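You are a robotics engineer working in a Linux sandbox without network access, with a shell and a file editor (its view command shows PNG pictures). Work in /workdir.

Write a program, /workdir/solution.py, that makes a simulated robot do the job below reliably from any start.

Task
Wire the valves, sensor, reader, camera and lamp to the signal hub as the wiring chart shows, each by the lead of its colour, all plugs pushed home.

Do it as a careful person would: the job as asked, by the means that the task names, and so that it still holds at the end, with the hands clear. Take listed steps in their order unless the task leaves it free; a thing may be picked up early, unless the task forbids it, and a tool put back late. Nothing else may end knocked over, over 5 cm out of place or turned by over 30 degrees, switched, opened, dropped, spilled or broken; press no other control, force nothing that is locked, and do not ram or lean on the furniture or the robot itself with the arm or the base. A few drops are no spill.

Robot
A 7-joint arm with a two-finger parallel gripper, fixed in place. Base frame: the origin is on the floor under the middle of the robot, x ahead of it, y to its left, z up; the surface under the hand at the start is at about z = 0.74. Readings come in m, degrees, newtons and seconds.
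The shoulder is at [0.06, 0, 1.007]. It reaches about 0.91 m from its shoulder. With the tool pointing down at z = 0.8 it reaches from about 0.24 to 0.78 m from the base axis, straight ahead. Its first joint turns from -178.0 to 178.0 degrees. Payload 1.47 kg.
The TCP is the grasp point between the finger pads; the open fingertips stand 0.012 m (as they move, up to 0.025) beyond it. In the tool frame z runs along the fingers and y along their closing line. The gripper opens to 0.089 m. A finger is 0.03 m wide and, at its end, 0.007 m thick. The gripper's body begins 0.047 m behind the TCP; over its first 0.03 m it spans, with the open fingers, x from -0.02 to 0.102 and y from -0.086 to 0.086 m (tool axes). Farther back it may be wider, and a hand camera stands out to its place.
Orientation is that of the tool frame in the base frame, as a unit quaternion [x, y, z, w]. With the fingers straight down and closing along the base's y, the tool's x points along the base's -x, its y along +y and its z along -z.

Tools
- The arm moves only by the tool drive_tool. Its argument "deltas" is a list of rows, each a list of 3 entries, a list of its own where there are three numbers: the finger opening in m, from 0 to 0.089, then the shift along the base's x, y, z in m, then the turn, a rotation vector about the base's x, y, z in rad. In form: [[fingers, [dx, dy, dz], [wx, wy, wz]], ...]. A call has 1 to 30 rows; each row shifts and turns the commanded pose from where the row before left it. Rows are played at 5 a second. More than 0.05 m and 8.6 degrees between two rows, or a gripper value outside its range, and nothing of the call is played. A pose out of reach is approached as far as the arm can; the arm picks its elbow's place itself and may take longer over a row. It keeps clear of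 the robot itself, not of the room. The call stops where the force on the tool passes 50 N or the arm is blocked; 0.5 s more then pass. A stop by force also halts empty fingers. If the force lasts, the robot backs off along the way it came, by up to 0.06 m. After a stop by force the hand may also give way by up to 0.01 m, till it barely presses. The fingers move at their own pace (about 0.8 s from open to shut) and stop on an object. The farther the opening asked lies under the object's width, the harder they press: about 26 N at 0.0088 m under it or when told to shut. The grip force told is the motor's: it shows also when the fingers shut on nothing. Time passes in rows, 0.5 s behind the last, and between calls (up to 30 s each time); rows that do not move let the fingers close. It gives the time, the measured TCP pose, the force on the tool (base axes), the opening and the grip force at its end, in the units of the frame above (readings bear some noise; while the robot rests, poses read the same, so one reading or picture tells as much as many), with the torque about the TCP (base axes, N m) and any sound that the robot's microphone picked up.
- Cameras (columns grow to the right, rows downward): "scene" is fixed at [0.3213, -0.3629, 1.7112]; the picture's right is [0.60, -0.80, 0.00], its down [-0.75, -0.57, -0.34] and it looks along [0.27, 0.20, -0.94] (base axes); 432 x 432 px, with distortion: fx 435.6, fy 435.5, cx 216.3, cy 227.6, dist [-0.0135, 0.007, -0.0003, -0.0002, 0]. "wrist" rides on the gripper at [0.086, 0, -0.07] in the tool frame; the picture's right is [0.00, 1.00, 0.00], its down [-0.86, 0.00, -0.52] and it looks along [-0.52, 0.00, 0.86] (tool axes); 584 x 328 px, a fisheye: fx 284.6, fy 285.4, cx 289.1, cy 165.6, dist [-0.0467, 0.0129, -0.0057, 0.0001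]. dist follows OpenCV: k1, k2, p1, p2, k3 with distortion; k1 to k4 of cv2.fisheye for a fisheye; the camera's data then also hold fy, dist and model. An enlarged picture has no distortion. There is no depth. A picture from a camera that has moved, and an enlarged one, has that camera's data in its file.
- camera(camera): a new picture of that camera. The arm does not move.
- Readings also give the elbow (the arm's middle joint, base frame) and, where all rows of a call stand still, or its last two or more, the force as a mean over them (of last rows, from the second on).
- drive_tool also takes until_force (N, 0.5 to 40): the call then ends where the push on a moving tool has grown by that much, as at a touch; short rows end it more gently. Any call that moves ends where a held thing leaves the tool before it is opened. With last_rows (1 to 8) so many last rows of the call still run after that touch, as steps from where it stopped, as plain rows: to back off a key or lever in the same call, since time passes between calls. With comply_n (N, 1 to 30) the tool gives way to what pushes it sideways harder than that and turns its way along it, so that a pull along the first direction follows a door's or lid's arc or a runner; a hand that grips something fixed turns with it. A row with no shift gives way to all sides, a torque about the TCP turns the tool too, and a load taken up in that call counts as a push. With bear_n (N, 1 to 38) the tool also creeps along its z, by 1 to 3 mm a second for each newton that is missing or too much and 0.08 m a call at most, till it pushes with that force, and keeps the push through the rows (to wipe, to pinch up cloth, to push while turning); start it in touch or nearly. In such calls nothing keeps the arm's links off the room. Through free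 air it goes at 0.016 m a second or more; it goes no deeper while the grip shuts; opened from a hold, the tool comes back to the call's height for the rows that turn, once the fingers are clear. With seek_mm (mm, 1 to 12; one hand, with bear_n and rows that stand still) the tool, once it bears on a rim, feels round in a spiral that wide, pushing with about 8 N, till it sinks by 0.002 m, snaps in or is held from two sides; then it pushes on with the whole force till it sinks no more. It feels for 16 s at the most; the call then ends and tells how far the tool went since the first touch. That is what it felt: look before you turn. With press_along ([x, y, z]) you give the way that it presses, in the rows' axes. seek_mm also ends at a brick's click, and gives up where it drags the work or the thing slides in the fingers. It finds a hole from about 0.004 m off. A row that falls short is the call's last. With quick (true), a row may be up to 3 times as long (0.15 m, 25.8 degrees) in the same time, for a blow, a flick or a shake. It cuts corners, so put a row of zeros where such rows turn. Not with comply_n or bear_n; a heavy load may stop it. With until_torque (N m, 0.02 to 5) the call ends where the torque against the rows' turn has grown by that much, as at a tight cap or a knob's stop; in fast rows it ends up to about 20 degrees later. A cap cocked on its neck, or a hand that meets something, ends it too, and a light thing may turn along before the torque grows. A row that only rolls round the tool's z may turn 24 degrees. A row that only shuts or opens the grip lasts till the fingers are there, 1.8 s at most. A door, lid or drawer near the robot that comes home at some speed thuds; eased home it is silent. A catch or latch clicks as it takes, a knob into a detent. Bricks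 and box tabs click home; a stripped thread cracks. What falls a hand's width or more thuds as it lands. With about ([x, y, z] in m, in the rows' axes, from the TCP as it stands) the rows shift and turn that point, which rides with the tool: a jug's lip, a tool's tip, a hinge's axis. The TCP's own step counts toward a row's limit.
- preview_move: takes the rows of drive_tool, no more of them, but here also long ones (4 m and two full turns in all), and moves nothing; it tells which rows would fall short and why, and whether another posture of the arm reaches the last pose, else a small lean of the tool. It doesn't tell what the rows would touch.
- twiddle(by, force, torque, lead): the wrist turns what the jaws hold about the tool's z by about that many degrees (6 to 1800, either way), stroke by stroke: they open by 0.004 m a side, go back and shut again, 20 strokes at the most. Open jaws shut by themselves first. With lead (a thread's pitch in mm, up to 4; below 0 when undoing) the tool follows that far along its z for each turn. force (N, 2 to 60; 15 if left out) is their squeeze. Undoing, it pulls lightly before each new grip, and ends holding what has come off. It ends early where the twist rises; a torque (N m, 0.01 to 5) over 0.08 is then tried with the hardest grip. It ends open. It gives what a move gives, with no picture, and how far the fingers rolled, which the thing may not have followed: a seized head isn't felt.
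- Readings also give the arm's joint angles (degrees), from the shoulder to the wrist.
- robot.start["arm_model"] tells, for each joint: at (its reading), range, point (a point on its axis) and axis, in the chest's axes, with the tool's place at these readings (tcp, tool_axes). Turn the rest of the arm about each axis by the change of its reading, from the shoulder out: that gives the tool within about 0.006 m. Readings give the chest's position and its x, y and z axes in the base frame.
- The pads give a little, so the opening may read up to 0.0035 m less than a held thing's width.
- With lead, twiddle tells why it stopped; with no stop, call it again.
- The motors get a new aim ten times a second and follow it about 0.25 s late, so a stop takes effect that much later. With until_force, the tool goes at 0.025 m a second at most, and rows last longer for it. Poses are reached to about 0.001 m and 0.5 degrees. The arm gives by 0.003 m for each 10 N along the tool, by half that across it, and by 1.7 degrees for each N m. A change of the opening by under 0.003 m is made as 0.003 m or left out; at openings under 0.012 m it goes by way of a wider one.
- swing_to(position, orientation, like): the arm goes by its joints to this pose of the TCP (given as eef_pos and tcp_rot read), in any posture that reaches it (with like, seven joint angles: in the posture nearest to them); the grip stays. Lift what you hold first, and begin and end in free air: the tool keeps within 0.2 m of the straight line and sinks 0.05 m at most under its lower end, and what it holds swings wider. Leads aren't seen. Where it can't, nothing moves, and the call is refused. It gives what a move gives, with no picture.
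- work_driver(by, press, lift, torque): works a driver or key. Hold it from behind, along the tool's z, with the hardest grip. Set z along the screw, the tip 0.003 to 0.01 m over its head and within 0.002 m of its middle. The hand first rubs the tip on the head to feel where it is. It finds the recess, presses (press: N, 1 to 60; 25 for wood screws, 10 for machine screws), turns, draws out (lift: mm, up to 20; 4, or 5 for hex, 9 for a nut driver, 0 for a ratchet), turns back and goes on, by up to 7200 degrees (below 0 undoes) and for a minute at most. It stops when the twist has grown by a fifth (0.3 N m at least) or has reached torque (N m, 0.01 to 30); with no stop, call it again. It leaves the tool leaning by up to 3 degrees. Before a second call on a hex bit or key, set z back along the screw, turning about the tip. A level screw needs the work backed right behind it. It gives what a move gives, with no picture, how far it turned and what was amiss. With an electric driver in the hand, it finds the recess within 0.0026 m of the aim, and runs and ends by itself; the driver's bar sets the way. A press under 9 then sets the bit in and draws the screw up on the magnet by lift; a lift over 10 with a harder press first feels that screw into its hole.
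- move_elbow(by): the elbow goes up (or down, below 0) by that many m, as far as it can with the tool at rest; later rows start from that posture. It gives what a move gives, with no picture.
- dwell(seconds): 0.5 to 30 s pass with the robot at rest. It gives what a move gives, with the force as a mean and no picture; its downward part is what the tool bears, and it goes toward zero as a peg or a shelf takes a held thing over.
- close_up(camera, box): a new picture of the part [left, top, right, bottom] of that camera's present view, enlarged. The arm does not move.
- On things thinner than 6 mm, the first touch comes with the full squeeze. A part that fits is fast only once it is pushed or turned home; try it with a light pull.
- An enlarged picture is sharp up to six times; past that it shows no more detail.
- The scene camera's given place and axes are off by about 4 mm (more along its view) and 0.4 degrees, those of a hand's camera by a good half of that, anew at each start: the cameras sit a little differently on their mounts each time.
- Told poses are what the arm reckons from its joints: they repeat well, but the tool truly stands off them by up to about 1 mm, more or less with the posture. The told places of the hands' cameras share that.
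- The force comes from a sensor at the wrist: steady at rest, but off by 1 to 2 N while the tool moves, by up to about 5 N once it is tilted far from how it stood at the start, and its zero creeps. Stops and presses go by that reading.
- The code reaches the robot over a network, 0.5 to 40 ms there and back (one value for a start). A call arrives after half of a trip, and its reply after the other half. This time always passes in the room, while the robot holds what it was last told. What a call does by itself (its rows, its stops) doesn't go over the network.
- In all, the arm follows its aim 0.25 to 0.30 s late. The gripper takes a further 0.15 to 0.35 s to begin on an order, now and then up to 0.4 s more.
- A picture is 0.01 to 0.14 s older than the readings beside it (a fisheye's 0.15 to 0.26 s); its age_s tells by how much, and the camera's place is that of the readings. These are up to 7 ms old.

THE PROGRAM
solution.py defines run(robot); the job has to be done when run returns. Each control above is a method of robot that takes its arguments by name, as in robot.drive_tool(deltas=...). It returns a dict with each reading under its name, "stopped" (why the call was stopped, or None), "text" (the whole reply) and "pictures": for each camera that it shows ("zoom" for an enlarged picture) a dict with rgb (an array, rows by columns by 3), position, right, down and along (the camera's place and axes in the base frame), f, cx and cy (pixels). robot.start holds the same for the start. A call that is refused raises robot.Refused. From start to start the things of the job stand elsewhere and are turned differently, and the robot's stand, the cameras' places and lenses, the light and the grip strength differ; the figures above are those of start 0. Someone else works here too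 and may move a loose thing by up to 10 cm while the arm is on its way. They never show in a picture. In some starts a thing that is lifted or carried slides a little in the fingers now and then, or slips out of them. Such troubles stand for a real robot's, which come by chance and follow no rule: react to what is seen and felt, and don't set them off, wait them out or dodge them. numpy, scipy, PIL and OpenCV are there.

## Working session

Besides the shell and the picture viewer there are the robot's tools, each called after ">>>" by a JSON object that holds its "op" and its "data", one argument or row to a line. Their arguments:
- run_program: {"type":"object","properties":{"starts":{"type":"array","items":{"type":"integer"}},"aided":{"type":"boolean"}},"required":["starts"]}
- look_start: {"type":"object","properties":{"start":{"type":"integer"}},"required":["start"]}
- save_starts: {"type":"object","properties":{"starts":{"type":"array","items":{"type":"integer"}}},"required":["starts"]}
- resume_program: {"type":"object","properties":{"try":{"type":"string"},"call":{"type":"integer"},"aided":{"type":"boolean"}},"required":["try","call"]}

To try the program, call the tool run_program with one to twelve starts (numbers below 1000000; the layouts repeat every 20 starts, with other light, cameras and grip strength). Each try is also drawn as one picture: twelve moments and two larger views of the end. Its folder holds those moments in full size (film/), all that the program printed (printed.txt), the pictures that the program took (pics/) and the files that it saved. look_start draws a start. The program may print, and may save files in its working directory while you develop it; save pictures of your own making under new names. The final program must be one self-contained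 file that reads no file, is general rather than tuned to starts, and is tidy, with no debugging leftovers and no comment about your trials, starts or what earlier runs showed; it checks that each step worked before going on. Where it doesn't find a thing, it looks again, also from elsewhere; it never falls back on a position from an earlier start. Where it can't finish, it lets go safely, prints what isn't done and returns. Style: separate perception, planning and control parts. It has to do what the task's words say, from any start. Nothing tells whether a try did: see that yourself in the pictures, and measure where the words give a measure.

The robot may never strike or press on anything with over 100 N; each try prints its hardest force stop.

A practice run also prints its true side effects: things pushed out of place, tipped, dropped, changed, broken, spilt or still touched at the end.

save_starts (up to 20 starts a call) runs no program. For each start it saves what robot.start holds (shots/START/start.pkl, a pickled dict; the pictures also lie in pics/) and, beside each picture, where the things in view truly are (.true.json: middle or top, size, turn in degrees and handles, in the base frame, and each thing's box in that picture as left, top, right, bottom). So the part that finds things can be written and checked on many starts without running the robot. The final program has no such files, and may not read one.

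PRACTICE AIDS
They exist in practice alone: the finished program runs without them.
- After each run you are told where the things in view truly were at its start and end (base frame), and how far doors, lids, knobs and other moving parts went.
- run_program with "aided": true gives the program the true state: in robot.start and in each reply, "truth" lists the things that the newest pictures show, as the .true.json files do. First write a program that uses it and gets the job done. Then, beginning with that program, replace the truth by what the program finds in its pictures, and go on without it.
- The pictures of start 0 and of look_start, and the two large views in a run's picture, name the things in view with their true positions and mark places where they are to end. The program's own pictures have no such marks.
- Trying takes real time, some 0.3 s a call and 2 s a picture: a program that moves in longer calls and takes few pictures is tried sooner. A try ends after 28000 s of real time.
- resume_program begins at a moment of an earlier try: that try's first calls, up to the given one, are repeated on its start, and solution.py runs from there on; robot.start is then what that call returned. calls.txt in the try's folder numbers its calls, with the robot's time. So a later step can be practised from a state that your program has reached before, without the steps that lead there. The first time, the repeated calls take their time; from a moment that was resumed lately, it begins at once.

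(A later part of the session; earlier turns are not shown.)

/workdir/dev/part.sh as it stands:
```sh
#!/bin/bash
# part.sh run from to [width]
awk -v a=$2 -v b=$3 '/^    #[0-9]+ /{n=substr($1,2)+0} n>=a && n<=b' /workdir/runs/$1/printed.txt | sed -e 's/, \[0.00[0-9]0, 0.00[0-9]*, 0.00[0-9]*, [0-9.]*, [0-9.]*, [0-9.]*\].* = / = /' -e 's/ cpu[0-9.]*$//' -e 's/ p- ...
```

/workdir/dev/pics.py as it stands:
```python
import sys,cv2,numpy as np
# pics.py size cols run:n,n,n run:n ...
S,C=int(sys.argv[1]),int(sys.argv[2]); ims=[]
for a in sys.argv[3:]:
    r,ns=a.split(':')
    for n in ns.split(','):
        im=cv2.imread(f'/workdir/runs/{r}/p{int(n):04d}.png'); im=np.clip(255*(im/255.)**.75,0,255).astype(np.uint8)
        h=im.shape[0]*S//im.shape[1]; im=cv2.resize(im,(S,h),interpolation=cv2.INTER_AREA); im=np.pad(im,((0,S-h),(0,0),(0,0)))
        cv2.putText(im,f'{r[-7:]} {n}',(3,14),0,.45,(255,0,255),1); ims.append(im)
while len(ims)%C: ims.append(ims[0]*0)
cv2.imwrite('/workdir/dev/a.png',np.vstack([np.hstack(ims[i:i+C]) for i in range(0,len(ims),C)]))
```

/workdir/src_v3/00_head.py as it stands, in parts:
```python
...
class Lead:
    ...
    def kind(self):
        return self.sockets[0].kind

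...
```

View /workdir/dev/a.png

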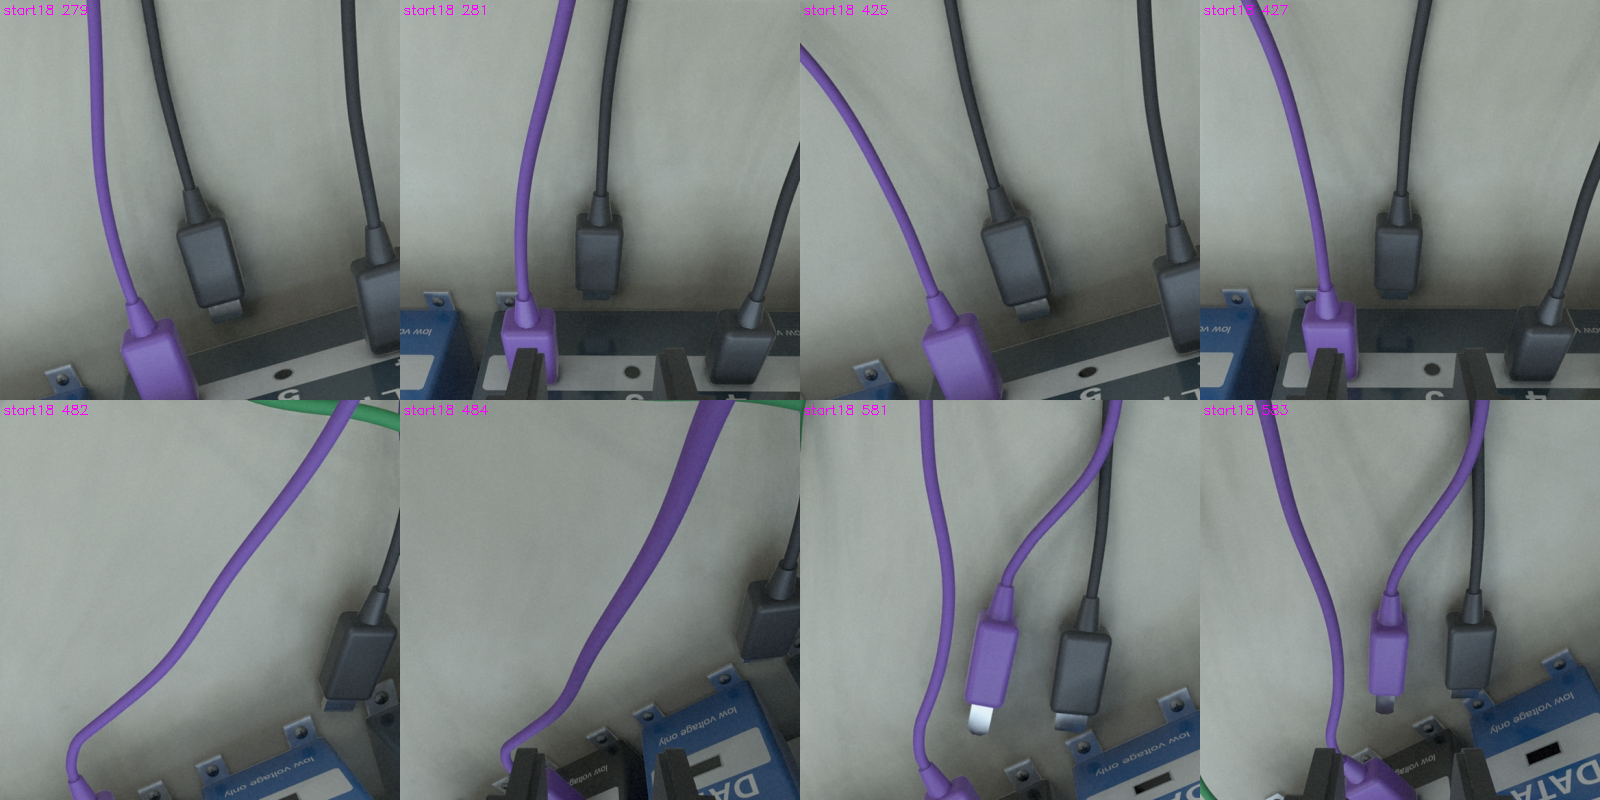

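```bash
cd /workdir/dev; ./part.sh 013_start18 440 452 260 | grep -v STATE; echo ...; ./part.sh 013_start18 476 497 260 | grep -v STATE
```

```text
#440 4 (626.8,-218.1,822.5 y-2.3 p-6.9 r0.1) F[ 0.3  0.5 -0.3] o18.9 
#441 7 {'until_force': 4.0} (631.1,-217.3,788.1 y-2.3 p-6.9 r0.1) F[ 0.3  0.5 -0.6] o18.9 
#442 8 {'until_force': 3.0} (634.0,-216.7,767.4 y-2.2 p-6.9 r0.1) F[ 0.2  0.7 -0.3] o18.9 
#443 3 (633.9,-216.6,767.5 y-2.2 p-7.2 r-0.2) F[ 0.34  0.69 -0.4 ] o7.2 
> draw_back [] [1517s]
#444 4 {'until_force': 6.0} (593.9,-215.4,775.7 y-2.2 p-7.0 r0.1) F[ 0.7  0.8 -0.7] o7.2 
  crosses[[[<(38, 3)>, <(38,)>], [<(38, 3)>, <(38,)>], [<(38, 3)>, <(38,)>], [<(38, 3)>, <(38,)>], [<(38, 3)>, <(38,)>], [<(38, 3)>, <(38,)>] ..10], (691.2,-219.8,746.8 y-2.2 p0.0 = True
> lay [(671.5,-339.8,746.8 y-33.6), 0.0680] [1520s]
#445 14 {'until_force': 6.0} (623.2,-307.7,827.5 y-33.6 p-7.5 r-0.4) F[ 0.4  0.7 -1. ] o7.2 
#446 13 {'until_force': 3.0} (623.3,-307.9,768.3 y-33.6 p-7.5 r-0.4) F[ 0.6  0.4 -0.4] o7.2 
> __exit__ [None, None, None] [1538s]
#447 3 (623.2,-308.1,767.5 y-33.6 p-7.5 r-0.4) F[ 0.44  0.52 -0.48] o14.7 
#448 5 (617.0,-302.8,832.5 y-33.6 p-7.5 r-0.4) F[ 0.5  0.4 -0.4] o14.7 
> advance [3] [1542s]
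  PLAN greH5(618,-369,54) blaD(671,-340,-34) c0.03 
> look_down [[ 0.618 -0.369  0.747]] [1542s]
#449 5 (614.7,-366.6,924.5 y-31.0 p0.1 r0.2) F[ 0.3   1.   -0.15] o30.0 
#450 camera 0 1.6s TRUE (693,-165,780 y0 t89) (656,-331,748 y-34 t89)
  find_plugs black [[0.9552, (670.5,-340.0,746.8 y-35.9)]]
  look_down = TableMap
  PLAN greH5(616,-370,54) blaD(670,-340,-36) c0.04 
> serve [green@(616.0,-369.8,746.8 y54.1)->H5, TableMap] [1546s]
> inspect [green@(616.0,-369.8,746.8 y54.1)->H5] [1546s]
#451 5 (583.7,-285.7,884.4 y-26.1 p-11.9 r0.1) F[ 0.56  0.65 -0.59] o30.0 
#452 close_up 0 {'box': [119, 77, 261, 219]} 1.8s TRUE (605,-384,747 y54 t90) (693,-450,780 y-1 t89)
...
#476 close_up 0 {'box': [238, 38, 342, 142]} 1.8s TRUE (693,-205,781 y2 t88) (693,-450,780 y-1 t89)
  fit_seated_plug[pic476, (711.2,-204.1,779.3 y0.1), green] = [(711.2,-204.4,779.4 y1.7 p1.5 r-0.3), 0.7847]
  plug_at = (711.2,-204.4,779.4 y1.7 p1.5 r-0.3)
> advance [3] [1672s]
  PLAN blaD(670,-340,-36) c0.00 
> look_down [[ 0.67  -0.34   0.747]] [1672s]
#477 6 (657.9,-338.1,923.4 y-27.4 p-0.2 r0.1) F[ 0.28  0.08 -0.57] o30.0 
#478 camera 0 1.6s TRUE (693,-205,781 y2 t88) (693,-450,780 y-1 t89)
  look_down = TableMap
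  PLAN blaD(670,-340,-36) c0.00 
> serve [black@(670.5,-340.0,746.8 y-35.9)->D, TableMap] [1676s]
> inspect [black@(670.5,-340.0,746.8 y-35.9)->D] [1676s]
#479 6 (631.0,-215.8,884.5 y-19.1 p-11.7 r-0.1) F[ 0.18  0.26 -0.63] o30.0 
#480 close_up 0 {'box': [110, 65, 256, 211]} 1.8s TRUE (693,-165,780 y0 t90) (679,-268,752 y-28 t73)
#481 6 (657.1,-357.1,916.2 y-26.5 p-0.2 r-0.1) F[ 0.24  0.32 -0.05] o30.0 
#482 close_up 0 {'box': [249, 1, 399, 151]} 1.7s TRUE (693,-165,780 y0 t90) (679,-268,752 y-28 t73)
#483 5 (650.3,-325.4,841.8 y-35.8 p-12.0 r0.2) F[ 0.33  0.01 -0.56] o30.0 
#484 close_up 0 {'box': [184, 0, 402, 218]} 1.9s TRUE (693,-165,780 y0 t90) (679,-268,752 y-28 t73)
  find_plugs black [[0.8425, (698.3,-274.7,746.8 y-35.9)]]
  fit_lying_plug[[pic482, pic480, pic484], (670.5,-340.0,746.8 y-35.9), black, Rail] = [(661.8,-338.0,778.7 y-32.6 p1.8 r2.0), 0.0836]
Setback: the black plug is not where it seemed to be.
  worst_cover[[red, blue, yellow, black, green, purple], black@(670.5,-340.0,746.8 y-35.9)->D, dict] = None
Setback: the black plug cannot be taken as it lies.
> scan_table [] [1688s]
> look_down [[ 0.602 -0.384  0.779], 0.7200] [1688s]
#485 5 (598.4,-381.8,924.2 y-32.5 p-0.1 r0.0) F[-0.31  0.35 -0.19] o30.0 
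#486 camera 0 2.2s TRUE (693,-165,780 y0 t90) (679,-268,752 y-28 t73)
  find_plugs black [[0.6483, (698.3,-275.9,746.8 y-35.9)], [0.4818, (686.4,-237.3,746.8 y108.1)]]
  look_down = TableMap
> look_down [[ 0.601 -0.144  0.779], 0.7200] [1695s]
#487 8 (598.1,-143.0,923.9 y-13.7 p0.3 r-0.0) F[ 0.17  0.77 -0.67] o30.0 
#488 camera 0 1.7s TRUE (693,-165,780 y0 t90) (679,-268,752 y-28 t73)
  find_plugs black [[0.5869, (676.2,-267.8,746.8 y-29.9)]]
  look_down = TableMap
> look_down [[0.601 0.076 0.779], 0.7200] [1701s]
#489 8 (597.1,76.2,924.9 y7.1 p-0.3 r-0.1) F[ 0.08  0.71 -0.57] o30.0 
#490 camera 0 1.9s TRUE (693,-165,780 y0 t90) (679,-268,752 y-28 t73)
  find_plugs black [[0.4929, (710.3,-271.6,746.8 y-5.9)], [0.4794, (666.5,-285.4,746.8 y-143.9)]]
  look_down = TableMap
> look_down [[ 0.651 -0.034  0.779], 0.5500] [1708s]
#491 6 (647.1,-33.2,924.4 y-2.7 p0.2 r-0.0) F[ 0.41  0.2  -0.63] o30.0 
#492 camera 0 1.5s TRUE (693,-165,780 y0 t90) (679,-268,752 y-28 t73)
  find_plugs black [[0.6310, (700.2,-239.9,746.8 y30.1)], [0.4724, (706.2,-181.9,746.8 y0.1)], [0.4580, (616.1,-248.1,746.8 y162.1)], [0.4522, (659.2,-267.0,746.8 y-29.9)]]
  look_down = TableMap
> audit [function] [1713s]
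  audit = True
> audit [function] [1713s]
> check [green, D] [1713s]
> plug_at [green, D] [1713s]
#493 13 (658.3,-449.1,917.1 y0.0 p-22.1 r-0.1) F[ 0.94 -0.28 -0.45] o30.0 
#494 close_up 0 {'box': [240, 38, 344, 142]} 1.7s TRUE (693,-205,781 y2 t88) (693,-450,780 y-1 t89)
  fit_seated_plug[pic494, (711.7,-450.1,779.3 y0.1), green] = [(713.6,-449.1,779.3 y-0.4 p-0.3 r-0.8), 0.9364]
  plug_at = (713.6,-449.1,779.3 y-0.4 p-0.3 r-0.8)
  check = True
> check [purple, D] [1719s]
> plug_at [purple, D] [1719s]
#495 4 (667.4,-381.6,919.1 y0.1 p-17.9 r-0.0) F[ 0.45  0.4  -0.49] o30.0 
#496 close_up 0 {'box': [240, 40, 344, 144]} 2.0s TRUE 
  fit_seated_plug[pic496, (711.6,-382.1,779.3 y0.1), purple] = [(708.9,-382.8,779.8 y-2.8 p-0.1 r0.4), 0.8457]
  plug_at = (708.9,-382.8,779.8 y-2.8 p-0.1 r0.4)
> reseat [purple, D, (708.9,-382.8,779.8 y-2.8 p-0.1 r0.4)] [1723s]
> take [(708.9,-382.8,779.8 y-2.8 p-0.1 r0.4), Grip((680.8,-381.4,801.9 y-2.8 p-17.0 r0.0) o27.0 t19.0 c0.00)] [1723s]
#497 4 (664.9,-380.6,854.2 y-2.9 p-17.0 r0.1) F[ 0.6 -0.1 -0.4] o26.7 
```

```bash
cd /workdir/dev; python over.py 013_start2 | cut -c1-220; ./part.sh 013_start2 92 140 210 | grep -v STATE
```

```text
===== 013_start2
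 ~ ~ ~ SCAN AUDIT
#31 159s redD ~ [578,221,748 y-8] g1.14 t0.20 TOW(587,203 y-13)
#49 254s redD [587,204,748 y-12] g0.44 t0.14 IN <snap> -2.5/9
#77 350s bluD [657,318,748 y29] g0.34 t0.10 IN <snap> -1.9/10
#104 439s blaH4 [613,41,748 y-4] g0.17 t0.10 IN seek STOP[the force on the t] STOP[the force on the t] !black plug was lost or held back on its way. !black plug was lost or held back on its way.
#138 565s yelH3 [669,109,748 y5] g0.17 t0.10 IN <snap> seek 0.1/9
#167 656s yelD* [664,161,748 y6] t0.10 TOW(607,107 y-11)
#187 724s redH2 [566,162,748 y-58] g0.17 t0.10 IN <snap> -0.7/8
#214 799s yelD [676,155,748 y23] hang-red1.0 g0.81 t0.30 IN <snap> -1.8/9
#241 901s bluH1 [684,271,748 y21] hang-yellow0.8 g0.64 t0.25 IN <snap> -0.6/10
#269 981s greD [662,-249,748 y1] g0.34 t0.10 IN ~ <snap> seek 0.0/9
#298 1086s purH6* [628,-83,748 y-4] hang-purple0.1 hang-black0.5 t0.25 TOW(648,6 y17)
#315 1173s blaD ~ [636,-68,748 y-32] g0.34 t0.10 IN !black plug does not sit well in fingers.
#339 1281s greH5* [660,-197,748 y1] t0.10 TOW(649,-221 y-5)
#357 1337s greH5* ~ [686,-195,748 y12] hang-black0.2 t0.29 TOW(669,-213 y8)
#376 1405s purD [625,-137,748 y-18] g0.41 t0.10 IN <snap> 1.6/8
#403 1496s blaD [646,-65,748 y-10] g0.55 t0.12 IN seek <snap> 0.1/10
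#433 1600s purH6 [628,-17,748 y53] g0.18 t0.10 IN <snap> -0.1/9
#462 1688s blaH4 [667,23,748 y24] g0.18 t0.10 IN <snap> 0.3/10
#490 1777s greH5 [679,-204,748 y11] hang-purple0.4 g0.39 t0.30 IN <snap> 0.0/7 AUDIT 0.5/9 0.7/9 0.5/10 -0.1/10 -0.7/8 -0.5/10 -0.5/9 -0.8/8 -1.6/8 -1.3/8 ~ -2.5/10 -2.3/9
All plugs are home.
END 1938 s real
#92 3 (657.3,306.8,804.7 y0.5 p-18.9 r0.0) F[ 0.   0.  -0.6] o15.1 
#93 2 (662.5,307.0,805.0 y0.6 p-18.9 r0.1) F[-0.2  0.1 -0.5] o15.1 
#94 2 (667.0,306.3,805.0 y0.5 p-18.9 r0.0) F[ 0.1  0.  -0.6] o14.8 
#95 7 {'bear_n': 10.0} (675.9,306.9,805.0 y0.5 p-18.5 r-0.1) F[-6.6  -1.91  1.16] o14.8 
#96 9 {'bear_n': 22.0} (681.2,307.3,805.1 y0.4 p-18.3 r-0.3) F[-19.08  -6.13   4.48] o15.1 heard: snap
#97 3 (681.0,306.9,804.9 y0.5 p-18.8 r0.0) F[-7.13  0.07 -0.35] o15.1 
#98 3 (681.0,306.9,804.9 y0.4 p-18.8 r0.2) F[-4.19  1.21 -2.15] o15.1 
  push_home = [True, -0.0012]
  insert = True
> __exit__ [None, None, None] [416s]
#99 3 (681.0,306.9,804.9 y0.4 p-18.8 r0.2) F[ 0.01  0.17 -0.46] o22.7 
#100 5 (662.6,304.7,867.6 y0.6 p-19.1 r0.1) F[ 0.   0.1 -0.6] o22.7 
> confirm [blue, D, True] [419s]
> plug_at [blue, D] [419s]
#101 4 (685.4,307.8,923.3 y0.1 p-9.2 r-0.2) F[ 0.06 -0.03  0.11] o22.7 
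#102 close_up 0 {'box': [239, 44, 343, 148]} 1.5s TRUE (693,308,780 y0 t89) (671,266,747 y22 t90)
  fit_seated_plug[pic102, (706.7,308.7,781.0 y0.3), blue] = [(708.6,307.7,781.3 y0.6 p0.0 r0.2), 0.9737]
  plug_at = (708.6,307.7,781.3 y0.6 p0.0 r0.2)
> advance [3] [423s]
  PLAN greH5(665,-197,0) purD(624,-137,-6) purH6(628,-87,-6) blaD(611,-8,0) blaH4(614,42,-6) greD(667,-248,0) yelH3(671,110,6) redH2(571,168,-12) yelD(664,161,6) bluH1(683,272,30) c1.03 THREAT black@(610.5,-7.5
> look_down [[ 0.611 -0.008  0.749]] [423s]
#103 11 (609.2,-8.4,926.2 y-0.8 p-0.1 r0.1) F[-0.07 -0.1  -0.21] o30.0 
#104 camera 0 2.2s TRUE (693,308,780 y0 t89) (671,266,747 y22 t90)
  find_plugs blue [[0.9887, (683.5,271.7,748.5 y24.3)]]
  look_down = TableMap
  PLAN blaH4(613,40,-6) blaD(608,-11,-6) purH6(627,-87,-6) greH5(663,-198,0) purD(623,-139,-6) greD(665,-251,0) yelH3(670,110,6) redH2(564,160,-60) yelD(663,161,6) bluH1(684,272,24) c1.00 
> serve [black@(613.2,40.1,748.5 y-5.7)->H4, TableMap] [439s]
> inspect [black@(613.2,40.1,748.5 y-5.7)->H4] [439s]
#105 4 (569.1,-55.4,886.7 y-5.5 p-12.0 r0.0) F[ 0.02  0.05 -0.31] o30.0 
#106 close_up 0 {'box': [335, 21, 491, 177]} 1.6s TRUE (600,43,747 y-5 t90) (595,-9,747 y-5 t90)
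#107 5 (595.9,44.0,917.3 y4.2 p-0.1 r-0.1) F[ 0.16  0.62 -0.06] o30.0 
#108 close_up 0 {'box': [215, 21, 363, 169]} 1.7s TRUE (600,43,747 y-5 t90) (595,-9,747 y-5 t90)
#109 5 (588.5,41.9,843.4 y-5.5 p-11.7 r-0.0) F[ 0.21  0.25 -0.49] o30.0 
#110 close_up 0 {'box': [182, 7, 398, 223]} 1.9s TRUE (600,43,747 y-5 t90) (595,-9,747 y-5 t90)
  find_plugs black [[0.9619, (614.2,41.1,748.5 y-5.7)], [0.9300, (609.5,-10.0,748.5 y-5.7)]]
  fit_lying_plug[[pic108, pic106, pic110], (614.2,41.1,748.5 y-5.7), black, Rail] = [(613.9,41.4,748.5 y-4.6), 0.8961]
  find_plugs black [[0.9619, (614.2,41.1,748.5 y-5.7)], [0.9300, (609.5,-10.0,748.5 y-5.7)]]
  inspect = black@(613.9,41.4,748.5 y-4.6)
  worst_cover[[red, blue, yellow, black, green, purple], black@(613.9,41.4,748.5 y-4.6)->H4, dict] = None
  plan_grip[black@(613.9,41.4,748.5 y-4.6)] = Grip((588.1,43.5,770.4 y-4.6 p-15.0 r0.0) o31.0 t19.0 c0.17)
  plan_tow[black@(613.9,41.4,748.5 y-4.6)] = Grip((609.9,41.7,767.3 y-4.6) o31.0 t19.0 c0.10)
> plug_in [black@(613.9,41.4,748.5 y-4.6)->H4, Grip((588.1,43.5,770.4 y-4.6 p-15.0 r0.0) o31.0 t19.0 c0.17)] [456s]
> take [(613.9,41.4,748.5 y-4.6), Grip((588.1,43.5,770.4 y-4.6 p-15.0 r0.0) o31.0 t19.0 c0.17)] [456s]
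#111 2 (573.5,44.9,823.4 y-4.8 p-15.2 r0.2) F[ 0.  -0.2  0.2] o30.0 
#112 7 {'until_force': 4.0} (582.8,44.1,792.2 y-4.7 p-15.0 r-0.2) F[ 0.2  0.  -0.5] o30.0 
#113 8 {'until_force': 3.0} (588.7,43.5,770.7 y-4.8 p-14.9 r-0.1) F[ 0.4  0.3 -0.3] o30.0 
#114 3 (588.6,43.5,770.7 y-4.8 p-14.9 r-0.1) F[ 0.38  0.12 -0.25] o19.3 
> carry [H4] [466s]
#115 10 {'until_force': 6.0} (653.1,35.6,830.6 y0.2 p-15.1 r-0.0) F[ 0.5  0.4 -0.3] o18.8 
> insert [H4] [477s]
> aim [H4] [477s]
#116 2 {'until_force': 6.0} (652.7,36.3,794.2 y0.8 p-15.1 r-0.1) F[ 0.1  0.3 -0.3] o18.8 
#117 1 (652.5,36.4,794.7 y0.8 p-15.1 r-0.2) F[ 0.04  0.2  -0.44] o18.8 
#118 close_up 0 {'box': [208, 166, 370, 328]} 1.9s TRUE (663,38,771 y1 t90) (595,-9,747 y-5 t90)
  fit_held_plug[pic118, (677.9,36.7,772.6 y0.8 p-0.1 r-0.2), black, False] = [(678.0,37.4,772.0 y0.7 p-1.6 r-0.2), 0.8503]
  aim = (708.3,34.6,780.0 y0.3)
> push_home [(708.3,34.6,780.0 y0.3), 0.0030] [486s]
#119 3 (661.5,33.5,803.8 y0.1 p-13.3 r0.2) F[ 0.2  0.1 -0.8] o18.8 
#120 2 (667.0,33.3,802.6 y0.1 p-13.3 r0.2) F[ 0.   0.1 -0.4] o18.8 
#121 2 (671.2,33.8,803.6 y0.1 p-13.3 r0.2) F[ 0.1  0.  -0.2] o18.8 
#122 7 {'bear_n': 10.0} (677.2,33.9,804.7 y0.1 p-13.1 r0.1) F[-6.82 -0.83  3.06] o18.8 
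#123 2 {'bear_n': 22.0, 'seek_mm': 3} (683.4,32.5,809.5 y2.3 p-4.4 r0.6) F[-10.39  -0.1    0.78] o18.8 the tool went since the first touch: [0.006, -0.0015, 0.005] | stopped in row 2: it sank and bears again, o
#124 9 {'bear_n': 22.0} (684.4,32.8,809.5 y2.3 p-3.1 r0.6) F[-20.15  -2.15   6.54] o18.8 
#125 9 {'bear_n': 32.0} (688.6,33.3,807.3 y2.3 p-2.3 r0.4) F[-28.69  -3.16   6.72] o19.3 
#126 3 (688.3,33.1,806.8 y2.5 p-3.3 r0.4) F[-6.74  1.02 -4.69] o19.3 
#127 3 (687.9,32.8,806.7 y2.5 p-3.6 r0.5) F[-4.57  1.41 -3.67] o19.3 
#128 3 (687.8,32.8,806.5 y2.4 p-3.8 r0.5) F[-2.92  0.76 -3.26] o18.8 
#129 3 (687.8,32.8,806.5 y2.4 p-3.9 r0.5) F[-2.84  0.86 -3.33] o18.8 
  push_home = [False, -0.0001]
> withdraw [] [538s]
#130 1 {'until_force': 25.0} (683.2,33.0,807.1 y2.3 p-4.1 r0.6) F[-6.   0.6  0.3] o18.8 stopped in row 1: the force on the tool changed by as much as was asked; the commanded pose now lies on the row's line, as
> __exit__ [type, Trouble, traceback] [541s]
> lay [(613.9,41.4,748.5 y-4.6), 0.0680] [541s]
#131 8 {'until_force': 6.0} (681.4,31.9,807.4 y2.2 p-4.0 r0.6) F[-0.9 -0.3 -2.2] o18.8 stopped in row 2: the force on the tool changed by as much as was asked; the commanded pose now lies on the row's line, as 
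#132 7 {'until_force': 3.0} (681.7,33.1,807.1 y2.2 p-4.3 r0.6) F[-1.8 -0.3  0.4] o18.8 stopped in row 2: the force on the tool changed by as much as was asked; the commanded pose now lies on the row's line, as 
Setback: the black plug was lost or held back on its way.
#133 3 (681.6,33.1,807.1 y2.2 p-4.3 r0.6) F[-0.54  0.    0.03] o26.9 
#134 5 (676.5,31.9,871.6 y2.2 p-4.3 r0.6) F[ 0.3  0.5 -0.5] o26.9 
Setback: the black plug was lost or held back on its way.
> advance [3] [550s]
  PLAN blaD(609,-10,-6) purH6(627,-87,-6) greH5(663,-198,0) purD(623,-139,-6) blaH4(702,35,2) greD(665,-251,0) yelH3(670,110,6) redH2(564,160,-60) yelD(663,161,6) bluH1(684,272,24) c0.96 THREAT purple@(626.9,-8
> look_down [[ 0.627 -0.087  0.749]] [551s]
#135 6 (625.3,-86.8,925.9 y-7.7) F[-0.5   0.21  0.12] o30.0 
#136 camera 0 1.5s TRUE (679,32,747 y-25 t90) (614,-53,747 y-45 t90)
  find_plugs black [[0.7988, (622.6,-67.0,748.5 y-47.7)], [0.6592, (694.0,23.8,748.5 y-23.7)]]
  look_down = TableMap
  PLAN yelH3(670,110,6) blaH4(702,35,2) blaD(623,-67,-48) purH6(628,-87,-6) greH5(663,-198,0) purD(623,-139,-6) greD(664,-250,0) redH2(564,160,-60) yelD(663,161,6) bluH1(683,267,18) c0.94 
> look_down [[0.67  0.11  0.749]] [557s]
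#137 7 (656.5,108.9,926.9 y9.4 p0.2 r-0.1) F[0.16 0.53 0.12] o30.0 
#138 camera 0 1.6s TRUE (679,32,747 y-25 t90) (614,-53,747 y-45 t90)
  find_plugs black [[0.7537, (622.6,-66.0,748.5 y-47.7)], [0.5921, (695.0,22.8,748.5 y-23.7)], [0.4949, (629.5,-81.7,748.5 y-65.7)], [0.4636, (517.5,354.6,748.5 y-173.7)]]
  look_down = TableMap
  PLAN yelH3(670,109,6) blaH4(702,35,2) blaD(623,-66,-48) purH6(628,-88,-6) greH5(665,-201,-6) purD(623,-139,-6) greD(664,-250,0) redH2(565,160,-60) yelD(664,161,6) bluH1(685,272,24) c0.94 
> serve [yellow@(669.8,108.8,748.5 y6.3)->H3, TableMap] [565s]
> inspect [yellow@(669.8,108.8,748.5 y6.3)->H3] [565s]
#139 5 (625.7,5.3,886.6 y0.8 p-12.2 r0.3) F[ 0.16  0.   -0.17] o30.0 
#140 close_up 0 {'box': [333, 33, 487, 187]} 1.7s TRUE (652,161,747 y6 t90) (657,109,747 y6 t90)
```

```bash
cd /workdir/dev; cat > push.py <<'EOF'
import re,sys,glob,numpy as np
TIP={'red':9.5,'blue':9.5,'green':9.5,'yellow':14,'black':9,'purple':13}
rows=[]
for d in sorted(glob.glob(f'/workdir/runs/{sys.argv[1]}_start*')):
    L=open(d+'/printed.txt').read().split('\n'); col=None
    for i,l in enumerate(L):
        m=re.match(r'> (plug_in|reseat) \[(\w+)',l)
        if m: col=m.group(2); kind=m.group(1)
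        if l.startswith('> push_home'):
            seq=[]
            for k in L[i+1:]:
                if k.startswith('  push_home'): res=k.split('=')[1].split('cpu')[0]; break
                m=re.match(r'\s+#(\d+) drive_tool (\d+) (\{.*?\}) .*?\(([-\d.]+),([-\d.]+),([-\d.]+) y([-\d.]+) p([-\d.]+) r([-\d.]+)\) F\[(.*?)\]',k)
                if m: seq.append((int(m.group(1)),m.group(3),np.array([float(m.group(j)) for j in range(4,10)]),np.array(m.group(10).split(),float),'snap' in k,k))
            b=[j for j,s in enumerate(seq) if 'bear_n' in s[1]]
            p0=seq[b[0]-1][2]; s=f'{d[-7:]} #{seq[b[0]][0]} {col[:3]} {kind[:4]}'
            for j in b:
                q=seq[j]; dp=q[2]-p0
                s+=f" | {'SEEK' if 'seek' in q[1] else q[1][11:13]} in{dp[0]-3:.1f} y{dp[1]:.1f} z{dp[2]:.1f} p{dp[4]:.1f} F{np.round(q[3]).astype(int)}{' SNAP' if q[4] else ''}"
            rows.append((seq[b[0]][2][0]-p0[0]-3,col,s+res,'SEEK' in s))
if len(sys.argv)>2:
    for r in sorted(rows):
        if r[3]: print(r[2])
for c in TIP:
    print(c,' '.join(f'{r[0]:.1f}'+('*' if r[3] else '') for r in sorted(rows) if r[1]==c))
EOF
python push.py 013 all
```

```text
start18 #658 bla plug | 10 in-0.5 y-0.1 z-1.2 p0.4 F[-9  3  1] | SEEK in2.4 y0.4 z0.5 p0.3 F[-8  2  0] [False, 0.0070] 
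_start2 #156 yel plug | 10 in0.7 y0.3 z0.8 p0.5 F[-9 -2  3] | SEEK in13.8 y-0.8 z2.5 p1.8 F[-11  -1   2] SNAP [True, 0.0012] 
_start3 #140 bla plug | 10 in1.9 y-0.2 z1.0 p0.4 F[-8  3  2] | SEEK in9.9 y2.2 z3.6 p4.7 F[-9  2  1] SNAP [True, 0.0014] 
_start1 #173 bla plug | 10 in2.0 y-1.0 z0.4 p0.3 F[-8  3  3] | SEEK in11.3 y0.1 z2.6 p3.8 F[-12   2   1] SNAP [True, -0.0004] 
start13 #123 gre plug | 10 in2.0 y-0.5 z0.8 p0.3 F[-8  3  3] | SEEK in9.5 y1.3 z1.9 p2.6 F[-11   2   1] SNAP [True, 0.0009] 
start19 #124 red plug | 10 in2.1 y0.2 z0.6 p0.3 F[-8 -4  4] | SEEK in9.4 y-1.4 z2.1 p2.8 F[-11  -2   2] SNAP [True, 0.0010] 
_start0 #131 blu plug | 10 in2.2 y-0.3 z0.2 p0.4 F[-6  1  2] | SEEK in3.4 y0.0 z-0.5 p-1.3 F[-9  1  2] | 22 in7.8 y-0.3 z-0.3 p-0.4 F[-19   1   6] SNAP [True, 0.0007] 
start18 #468 gre plug | 10 in2.4 y0.2 z0.8 p0.3 F[-8  2  3] | SEEK in9.7 y0.9 z2.8 p3.2 F[-12   1   2] SNAP [True, 0.0007] 
_start5 #265 yel plug | 10 in2.4 y-0.1 z0.2 p0.4 F[-8  0  4] | SEEK in15.1 y0.1 z1.3 p1.0 F[-10   0   3] SNAP [True, -0.0012] 
start18 #164 yel plug | 10 in2.4 y0.4 z-0.2 p0.4 F[-9  2  3] | SEEK in15.5 y0.9 z1.3 p1.3 F[-10   1   1] SNAP [True, -0.0001] 
_start2 #289 gre plug | 10 in2.5 y0.1 z1.2 p0.3 F[-7  3  3] | SEEK in8.3 y1.9 z2.4 p2.7 F[-8  1  1] SNAP [True, 0.0022] 
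_start6 #107 yel plug | 10 in2.7 y0.5 z0.1 p0.5 F[-8 -1  3] | SEEK in15.6 y-0.1 z1.5 p2.0 F[-11  -1   2] SNAP [True, -0.0005] 
_start0 #549 red rese | 10 in2.8 y-0.1 z1.6 p0.4 F[-6  0  3] | SEEK in4.7 y-1.8 z1.8 p0.8 F[-8  1  1] | 22 in9.1 y-1.5 z1.9 p1.2 F[-18   2   4] SNAP [True, 0.0012] 
start18 #723 bla plug | 10 in2.8 y-1.1 z0.2 p0.5 F[-8  2  1] | SEEK in9.7 y-0.3 z1.3 p2.7 F[-9  2  0] SNAP [True, 0.0002] 
_start0 #205 yel plug | 10 in2.9 y0.1 z-0.7 p0.5 F[-8 -1  2] | SEEK in11.6 y-1.4 z4.7 p0.1 F[-9  0  1] | 22 in12.0 y-1.2 z5.1 p0.9 F[-21  -3   7] | 32 in18.5 y-0.8 z2.6 p1.7 F[-28  -4   7] SNAP [True, -0.0039] 
_start2 #122 bla plug | 10 in3.0 y0.1 z1.1 p0.2 F[-7 -1  3] | SEEK in9.2 y-1.3 z5.9 p8.9 F[-10   0   1] | 22 in10.2 y-1.0 z5.9 p10.2 F[-20  -2   7] | 32 in14.4 y-0.5 z3.7 p11.0 F[-29  -3   7] [False, -0.0001] 
_start2 #421 bla plug | 10 in3.0 y0.2 z0.5 p0.2 F[-7  2  3] | SEEK in11.8 y1.4 z3.8 p8.9 F[-13   1   1] | 22 in12.3 y1.1 z3.7 p9.9 F[-20   5   4] | 32 in15.5 y1.0 z2.7 p10.6 F[-29   6   6] SNAP [True, -0.0017] 
_start9 #148 bla plug | 10 in3.2 y0.1 z0.4 p0.4 F[-7  2  2] | SEEK in11.2 y1.9 z2.8 p7.5 F[-11   1   1] | 22 in12.7 y1.5 z2.6 p8.8 F[-20   4   5] | 32 in16.5 y1.3 z0.8 p9.4 F[-29   5   5] SNAP [True, -0.0033] 
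start18 #672 bla plug | 10 in3.3 y-0.8 z0.5 p0.4 F[-8  2  1] | SEEK in6.9 y-3.8 z-1.6 p-0.3 F[-8  2  0] | 22 in28.0 y-3.4 z-1.3 p0.9 F[-13   6   3] | 32 in28.3 y-3.4 z-1.1 p1.5 F[-32  12   9] [False, -0.0182] 
_start5 #238 yel plug | 10 in3.4 y0.0 z-0.9 p0.4 F[-8 -1  3] | SEEK in16.3 y-0.5 z0.7 p1.5 F[-10  -1   3] SNAP [True, -0.0014] 
start18 #49 gre plug | 10 in3.4 y-0.3 z0.4 p0.5 F[-8  4  2] | SEEK in10.6 y2.2 z1.4 p2.2 F[-10   3   1] SNAP [True, 0.0002] 
_start3 #196 bla plug | 10 in3.5 y-0.2 z1.0 p0.4 F[-7  1  3] | SEEK in10.5 y0.1 z2.2 p2.6 F[-10   1   2] SNAP [True, -0.0001] 
red 2.1* 2.8* 3.3 3.7 4.1 4.2 4.2 4.4 4.5 4.5 4.6 4.6 4.7 4.7 4.7 4.8 4.9 4.9 5.0 5.0 5.5 5.6 5.8 5.8 5.8 6.2
blue 2.2* 3.4 4.0 4.3 4.3 4.3 4.4 4.5 4.7 4.7 4.7 4.7 4.8 5.0 5.2 5.3 5.3 5.4 5.4 5.4 5.5 5.7 5.8 5.9 5.9
green 2.0* 2.4* 2.5* 3.4 3.4* 3.9 3.9 4.0 4.1 4.2 4.2 4.4 4.5 4.6 4.7 4.7 4.7 5.2 5.3 5.3 5.4 5.5 5.9 6.4 6.5
yellow 0.7* 2.4* 2.4* 2.7* 2.9* 3.4* 5.9 6.9 7.5 7.8 8.3 8.4 8.5 8.7 8.7 8.7 8.8 8.8 8.9 9.0 9.0 9.0 9.3 9.3 9.3
black -0.5* 1.9* 2.0* 2.8* 3.0 3.0* 3.0* 3.2 3.2* 3.3* 3.4 3.5* 3.5 3.6 3.7 3.8 3.8 3.9 4.1 4.4 4.5 4.8 4.8 5.0 5.0 5.2 5.4 5.5
purple 6.5 6.6 6.6 7.1 7.1 7.3 7.5 7.9 7.9 8.0 8.0 8.1 8.2 8.2 8.2 8.2 8.3 8.6 8.6 8.7 8.7 8.7 9.1 9.3 9.4 9.5 9.5
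```

```bash
cd /workdir/dev; ./part.sh 013_start2 322 338 190 | grep -v -e STATE -e find_plugs; echo; ./part.sh 013_start0 97 112 190 | grep -v -e STATE -e find_plugs
```

```text
#322 6 (615.5,-54.0,844.2 y-29.5 p-12.1 r-0.0) F[0.33 0.52 0.11] o30.0 
#323 close_up 0 {'box': [182, 8, 396, 222]} 2.5s TRUE (673,30,747 y-15 t90) (624,-60,747 y-32 t90)
  fit_lying_plug[[pic321, pic319, pic323], (635.8,-67.5,748.5 y-29.7), black, Rail] = [(636.0,-68.9,748.5 y-32.1), 0.9481]
  inspect = black@(636.0,-68.9,748.5 y-32.1)
  worst_cover[[red, blue, yellow, black, green, purple], black@(636.0,-68.9,748.5 y-32.1)->D, dict] = None
  plan_grip[black@(636.0,-68.9,748.5 y-32.1)] = Grip((612.4,-54.0,771.0 y-32.1 p-20.0 r0.0) o31.0 t19.0 c0.34)
  plan_tow[black@(636.0,-68.9,748.5 y-32.1)] = Grip((632.6,-66.7,767.3 y-32.1) o31.0 t19.0 c0.10)
> plug_in [black@(636.0,-68.9,748.5 y-32.1)->D, Grip((612.4,-54.0,771.0 y-32.1 p-20.0 r0.0) o31.0 t19.0 c0.34)] [1204s]
> take [(636.0,-68.9,748.5 y-32.1), Grip((612.4,-54.0,771.0 y-32.1 p-20.0 r0.0) o31.0 t19.0 c0.34)] [1204s]
#324 3 (597.3,-43.5,822.8 y-32.4 p-20.2 r-0.0) F[-0.2  0.3  0. ] o30.0 
#325 7 {'until_force': 4.0} (605.5,-50.6,791.1 y-32.1 p-20.1 r-0.1) F[-0.3  0.7  0.4] o30.0 
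#326 8 {'until_force': 3.0} (612.6,-53.0,771.3 y-32.1 p-20.1 r-0.1) F[0.3 0.5 0. ] o30.0 
#327 3 (612.6,-53.0,771.4 y-32.1 p-20.1 r-0.1) F[0.18 0.46 0.17] o19.3 
> carry [D] [1215s]
#328 18 {'until_force': 6.0} (650.5,-114.5,831.9 y0.5 p-19.8 r-0.2) F[ 0.1 -0.3 -0.2] o18.8 
> insert [D] [1234s]
> aim [D] [1234s]
#329 2 {'until_force': 6.0} (651.0,-114.5,794.4 y0.3 p-20.2 r0.1) F[ 0.3  0.3 -0.3] o18.8 
#330 1 (650.9,-114.8,794.6 y0.3 p-20.2 r0.1) F[ 0.29  0.18 -0.24] o18.8 
#331 close_up 0 {'box': [210, 165, 368, 323]} 2.2s TRUE (678,25,747 y12 t90) (665,-113,771 y1 t90)
  fit_held_plug[pic331, (679.2,-114.6,771.8 y0.4 p-0.1 r0.1), black, False] = [(679.5,-113.9,774.9 y0.3 p-9.8 r0.1), 0.7039]
> __exit__ [type, Trouble, traceback] [1243s]
> lay [(636.0,-68.9,748.5 y-32.1), 0.0680] [1243s]
#332 13 {'until_force': 6.0} (612.3,-54.4,832.3 y-31.7 p-20.1 r0.1) F[-0.1  0.3  0. ] o19.3 
#333 13 {'until_force': 3.0} (612.5,-54.2,771.1 y-31.8 p-20.1 r0.2) F[0.3 0.2 0.7] o18.8 stopped in row 13: the force on the tool changed by as much as was asked; the commanded pose now lies
#334 3 (612.5,-54.2,771.1 y-32.2 p-20.1 r0.2) F[0.31 0.44 0.47] o26.9 
#335 5 (593.9,-42.9,832.9 y-32.2 p-20.1 r0.2) F[0.1 0.4 0.1] o26.9 
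Setback: the black plug does not sit well in the fingers.
> advance [3] [1268s]
  PLAN blaD(637,-69,-32) purH6(649,7,18) greH5(665,-197,0) purD(624,-136,-6) blaH4(690,28,-12) c0.32 
> look_down [[ 0.637 -0.069  0.749]] [1268s]
#336 7 (635.2,-69.4,925.7 y-6.0 p0.0 r0.1) F[-0.27 -0.04  0.5 ] o30.0 
#337 camera 0 1.6s TRUE (651,18,747 y7 t90) (629,-63,747 y-14 t90)
  look_down = TableMap
  PLAN purD(624,-140,-18) blaD(645,-67,-12) purH6(636,1,12) blaH4(666,19,6) greH5(663,-198,0) c0.67 THREAT green@(662.7,-197.5,748.5 y0.3)->H5
> look_down [[ 0.663 -0.198  0.749]] [1274s]
#338 6 (656.3,-197.2,926.8 y-16.6 p-0.0 r-0.1) F[ 0.07 -0.14  0.04] o30.0 

#97 close_up 0 {'box': [180, 17, 390, 227]} 2.6s TRUE (610,-108,747 y8 t90) (616,-159,747 y8 t90)
  fit_lying_plug[[pic95, pic93, pic97], (632.4,-154.5,747.1 y6.0), black, Rail] = [(631.8,-154.9,747.1 y7.4), 0.7908]
  inspect = black@(631.8,-154.9,747.1 y7.4)
  worst_cover[[red, blue, yellow, black, green, purple], black@(631.8,-154.9,747.1 y7.4)->D, dict] = None
  plan_grip[black@(631.8,-154.9,747.1 y7.4)] = Grip((604.1,-158.5,769.6 y7.4 p-20.0 r0.0) o31.0 t19.0 c0.34)
  plan_tow[black@(631.8,-154.9,747.1 y7.4)] = Grip((627.8,-155.4,765.9 y7.4) o31.0 t19.0 c0.10)
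> plug_in [black@(631.8,-154.9,747.1 y7.4)->D, Grip((604.1,-158.5,769.6 y7.4 p-20.0 r0.0) o31.0 t19.0 c0.34)] [397s]
> take [(631.8,-154.9,747.1 y7.4), Grip((604.1,-158.5,769.6 y7.4 p-20.0 r0.0) o31.0 t19.0 c0.34)] [397s]
#98 3 (585.3,-160.9,821.7 y7.8 p-19.7 r0.0) F[-0.3  0.1 -0.2] o30.1 
#99 7 {'until_force': 4.0} (597.6,-159.8,789.6 y7.2 p-20.2 r0.2) F[-0.4  0.  -0.1] o30.1 
#100 8 {'until_force': 3.0} (603.6,-158.0,769.9 y7.2 p-20.3 r0.2) F[-0.3  0.3 -0.1] o30.1 
#101 3 (603.6,-158.0,769.9 y7.2 p-20.3 r0.2) F[-0.34  0.2  -0.04] o19.2 
> carry [D] [405s]
#102 13 {'until_force': 6.0} (650.4,-262.4,830.0 y-0.3 p-20.3 r0.2) F[-0.5  0.5 -0.3] o19.2 
> insert [D] [422s]
> aim [D] [422s]
#103 2 {'until_force': 6.0} (649.8,-262.2,793.4 y-0.0 p-20.5 r-0.5) F[-0.2  0.7 -0.3] o19.2 
#104 1 (650.2,-262.4,793.8 y-0.0 p-20.5 r-0.5) F[-0.21  0.44 -0.24] o19.2 
#105 close_up 0 {'box': [208, 170, 360, 322]} 1.9s TRUE (612,-110,747 y32 t90) (663,-264,771 y-1 t90)
  fit_held_plug[pic105, (678.6,-262.7,771.1 y-0.2 p-0.2 r-0.4), black, False] = [(679.0,-261.8,774.4 y-0.1 p-9.5 r-0.4), 0.6011]
> __exit__ [type, Trouble, traceback] [431s]
> lay [(631.8,-154.9,747.1 y7.4), 0.0680] [431s]
#106 8 {'until_force': 6.0} (603.3,-158.7,830.2 y7.4 p-20.2 r0.1) F[-0.1  0.4  0.2] o19.2 
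#107 13 {'until_force': 3.0} (603.4,-158.9,770.1 y7.5 p-20.2 r0.2) F[-0.1  0.4 -0.2] o19.2 
#108 3 (603.3,-158.9,770.1 y7.5 p-20.2 r0.2) F[-0.08  0.41 -0.07] o27.3 
#109 5 (581.4,-162.2,831.3 y7.4 p-20.2 r0.1) F[-0.2  0.2 -0.1] o27.3 
Setback: the black plug does not sit well in the fingers.
> advance [3] [455s]
  PLAN redD(610,44,-18) blaD(631,-155,8) blaH4(625,-104,6) greH5(662,-359,12) greD(677,-409,12) bluD(669,172,12) yelD(658,-12,-0) redH2(617,22,-12) bluH1(675,120,6) yelH3(656,-64,-0) c0.23 
> look_down [[0.61  0.044 0.747]] [456s]
#110 8 (606.8,44.6,924.9 y4.2 p0.2 r0.4) F[-0.31  0.65 -0.1 ] o30.1 
#111 camera 0 1.7s TRUE (611,-110,747 y30 t90) (619,-157,747 y18 t90)
  look_down = TableMap
  PLAN bluD(668,174,12) blaD(632,-148,18) redD(610,43,-18) blaH4(623,-99,30) greH5(662,-359,12) greD(677,-409,12) yelD(658,-15,-6) redH2(616,22,-12) bluH1(675,119,6) yelH3(655,-67,-6) c0.22 
> look_down [[0.668 0.174 0.747]] [462s]
#112 6 (656.3,172.0,924.9 y14.7 p-0.1 r-0.2) F[ 0.16  0.57 -0.16] o30.1 
```

```bash
cd /workdir/dev; python pics.py 400 4 013_start2:118,331 013_start0:105 013_start2:417; cat lib.py | head -60; grep -h "fit_held_plug" ../runs/013_start*/printed.txt | sed -e 's/.*, \([a-z]*\), \(True\|False\)\] = \[(.* p\(-\?[0-9.]*\) r.*), \([0-9.]*\)\].*/\1 \3 \4/' | sort -k1,1 -k2,2n | awk '{a[$1]=a[$1]" "$2"/"substr($3,3,1)} END{for(k in a) print k, a[k]}'
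```

```text
import sys,time,pickle,glob,json
exec(''.join(open(f).read() for f in sorted(glob.glob('/workdir/src/[0-8]*.py'))))
np.set_printoptions(precision=3, suppress=True, linewidth=180)
from geo import sheet
def P(p): return list(pickle.load(open(p,'rb'))['pictures'].values())[0]
def show(p):
    e=Rotation.from_matrix(p[:3,:3]).as_euler('ZYX',degrees=True); return f'({p[0,3]*1e3:.1f},{p[1,3]*1e3:.1f},{p[2,3]*1e3:.1f} y{e[0]:.1f} p{e[1]:.1f} r{e[2]:.1f})'
OFF=[.1,.06,.02,-.02,-.06,-.1]; DEV=[.297,.253,.178,-.17,-.238,-.306]
def mkrail(y,x=.709,yaw=0):
    f=level((x,y,.78),yaw); return Rail(f,[Socket(f@shift(y=o),PLUG_KINDS[0]) for o in OFF],[Socket(f@shift(y=o),PLUG_KINDS[0]) for o in DEV])
W=dict(red=.015,yellow=.015,green=.015,blue=.015,purple=.019,black=.019)
def draw(view,poses,im=None):
    im=np.clip(view.rgb,0,255).astype(np.uint8) if im is None else im
    for pose,w in poses:
        pts,_=outline(view,pose,w)
        for u in view.project(apply(pose,pts)): cv2.circle(im,(int(u[0]*16),int(u[1]*16)),12,(255,0,255),-1,cv2.LINE_AA,4)
    return im
def PV(d,n,m=np.zeros(6),b=np.ones(3)):
    p=pickle.load(open(f'{d}/p{n:04d}.pkl','rb')); p['rgb']=cv2.imread(f'{d}/p{n:04d}.png')[...,::-1]; return View(p,m,b)
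def load_survey(d):
    s=pickle.load(open(d+'/survey.pkl','rb')); rail=Rail(s['face'],[Socket(p,PLUG_KINDS[k],f'hub {i+1}') for i,(p,k) in enumerate(s['hub'])],[Socket(p,PLUG_KINDS[k]) for p,k in s['dev']])
    leads={c:Lead(c,[rail.sockets[i] for i in ii]) for c,ii in s['leads']}
    return rail,leads,(lambda n: PV(d,n,s['mount'],s['balance'])),s
purple  -3.8/6 -3.0/6 -2.6/6 -2.3/7 -2.0/6 -1.8/7 -1.7/6 -1.7/7 -1.6/6 -1.5/6 -1.5/7 -1.4/6 -1.3/6 -1.2/7 -1.1/6 -0.9/6 -0.9/6 -0.9/6 -0.7/7 -0.6/7 -0.5/6 -0.4/7 -0.3/5 -0.3/7 -0.1/6 0.0/5 0.4/5
red  -3.2/5 -2.4/4 -2.4/4 -1.8/6 -1.7/6 -1.6/5 -1.4/5 -1.4/6 -1.3/5 -1.3/5 -1.3/6 -1.1/5 -1.0/5 -1.0/5 -0.8/6 -0.7/4 -0.7/5 -0.6/5 -0.6/5 -0.6/6 -0.5/5 -0.1/7 0.1/5 0.3/5 0.5/5 0.5/5
yellow  -3.4/5 -1.6/5 -1.4/5 -1.3/4 -1.1/5 -1.1/5 -0.9/4 -0.9/5 -0.9/6 -0.9/6 -0.8/5 -0.8/5 -0.8/5 -0.7/5 -0.7/5 -0.7/6 -0.6/5 -0.3/4 -0.3/5 -0.2/4 -0.0/4 -0.0/5 0.1/6 0.3/5 0.4/4
black  -9.8/7 -9.5/6 -5.5/9 -3.9/6 -3.6/9 -2.2/9 -1.9/8 -1.7/8 -1.6/8 -1.6/8 -1.6/9 -1.4/6 -1.4/9 -1.3/8 -1.3/9 -1.3/9 -1.2/8 -1.2/8 -1.2/8 -1.0/8 -1.0/8 -1.0/9 -1.0/9 -0.8/7 -0.8/8 -0.8/8 -0.8/8 -0.7/5 1.8/9 4.4/4
green  -5.4/7 -2.7/7 -2.4/6 -1.4/6 -1.1/5 -1.1/7 -0.9/5 -0.9/6 -0.8/6 -0.8/6 -0.8/8 -0.6/6 -0.6/8 -0.4/5 -0.4/6 -0.3/5 -0.3/6 -0.2/5 0.1/4 0.1/6 0.1/7 0.2/6 0.4/7 1.0/7 2.4/7
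blue  -1.8/6 -1.7/6 -1.6/5 -1.5/6 -1.3/4 -1.2/5 -1.2/5 -1.2/5 -1.1/4 -1.1/5 -1.1/5 -1.0/6 -0.9/5 -0.9/6 -0.7/5 -0.7/5 -0.7/6 -0.5/5 -0.5/5 -0.4/5 -0.4/5 -0.2/5 -0.2/5 -0.1/4 -0.1/5
```

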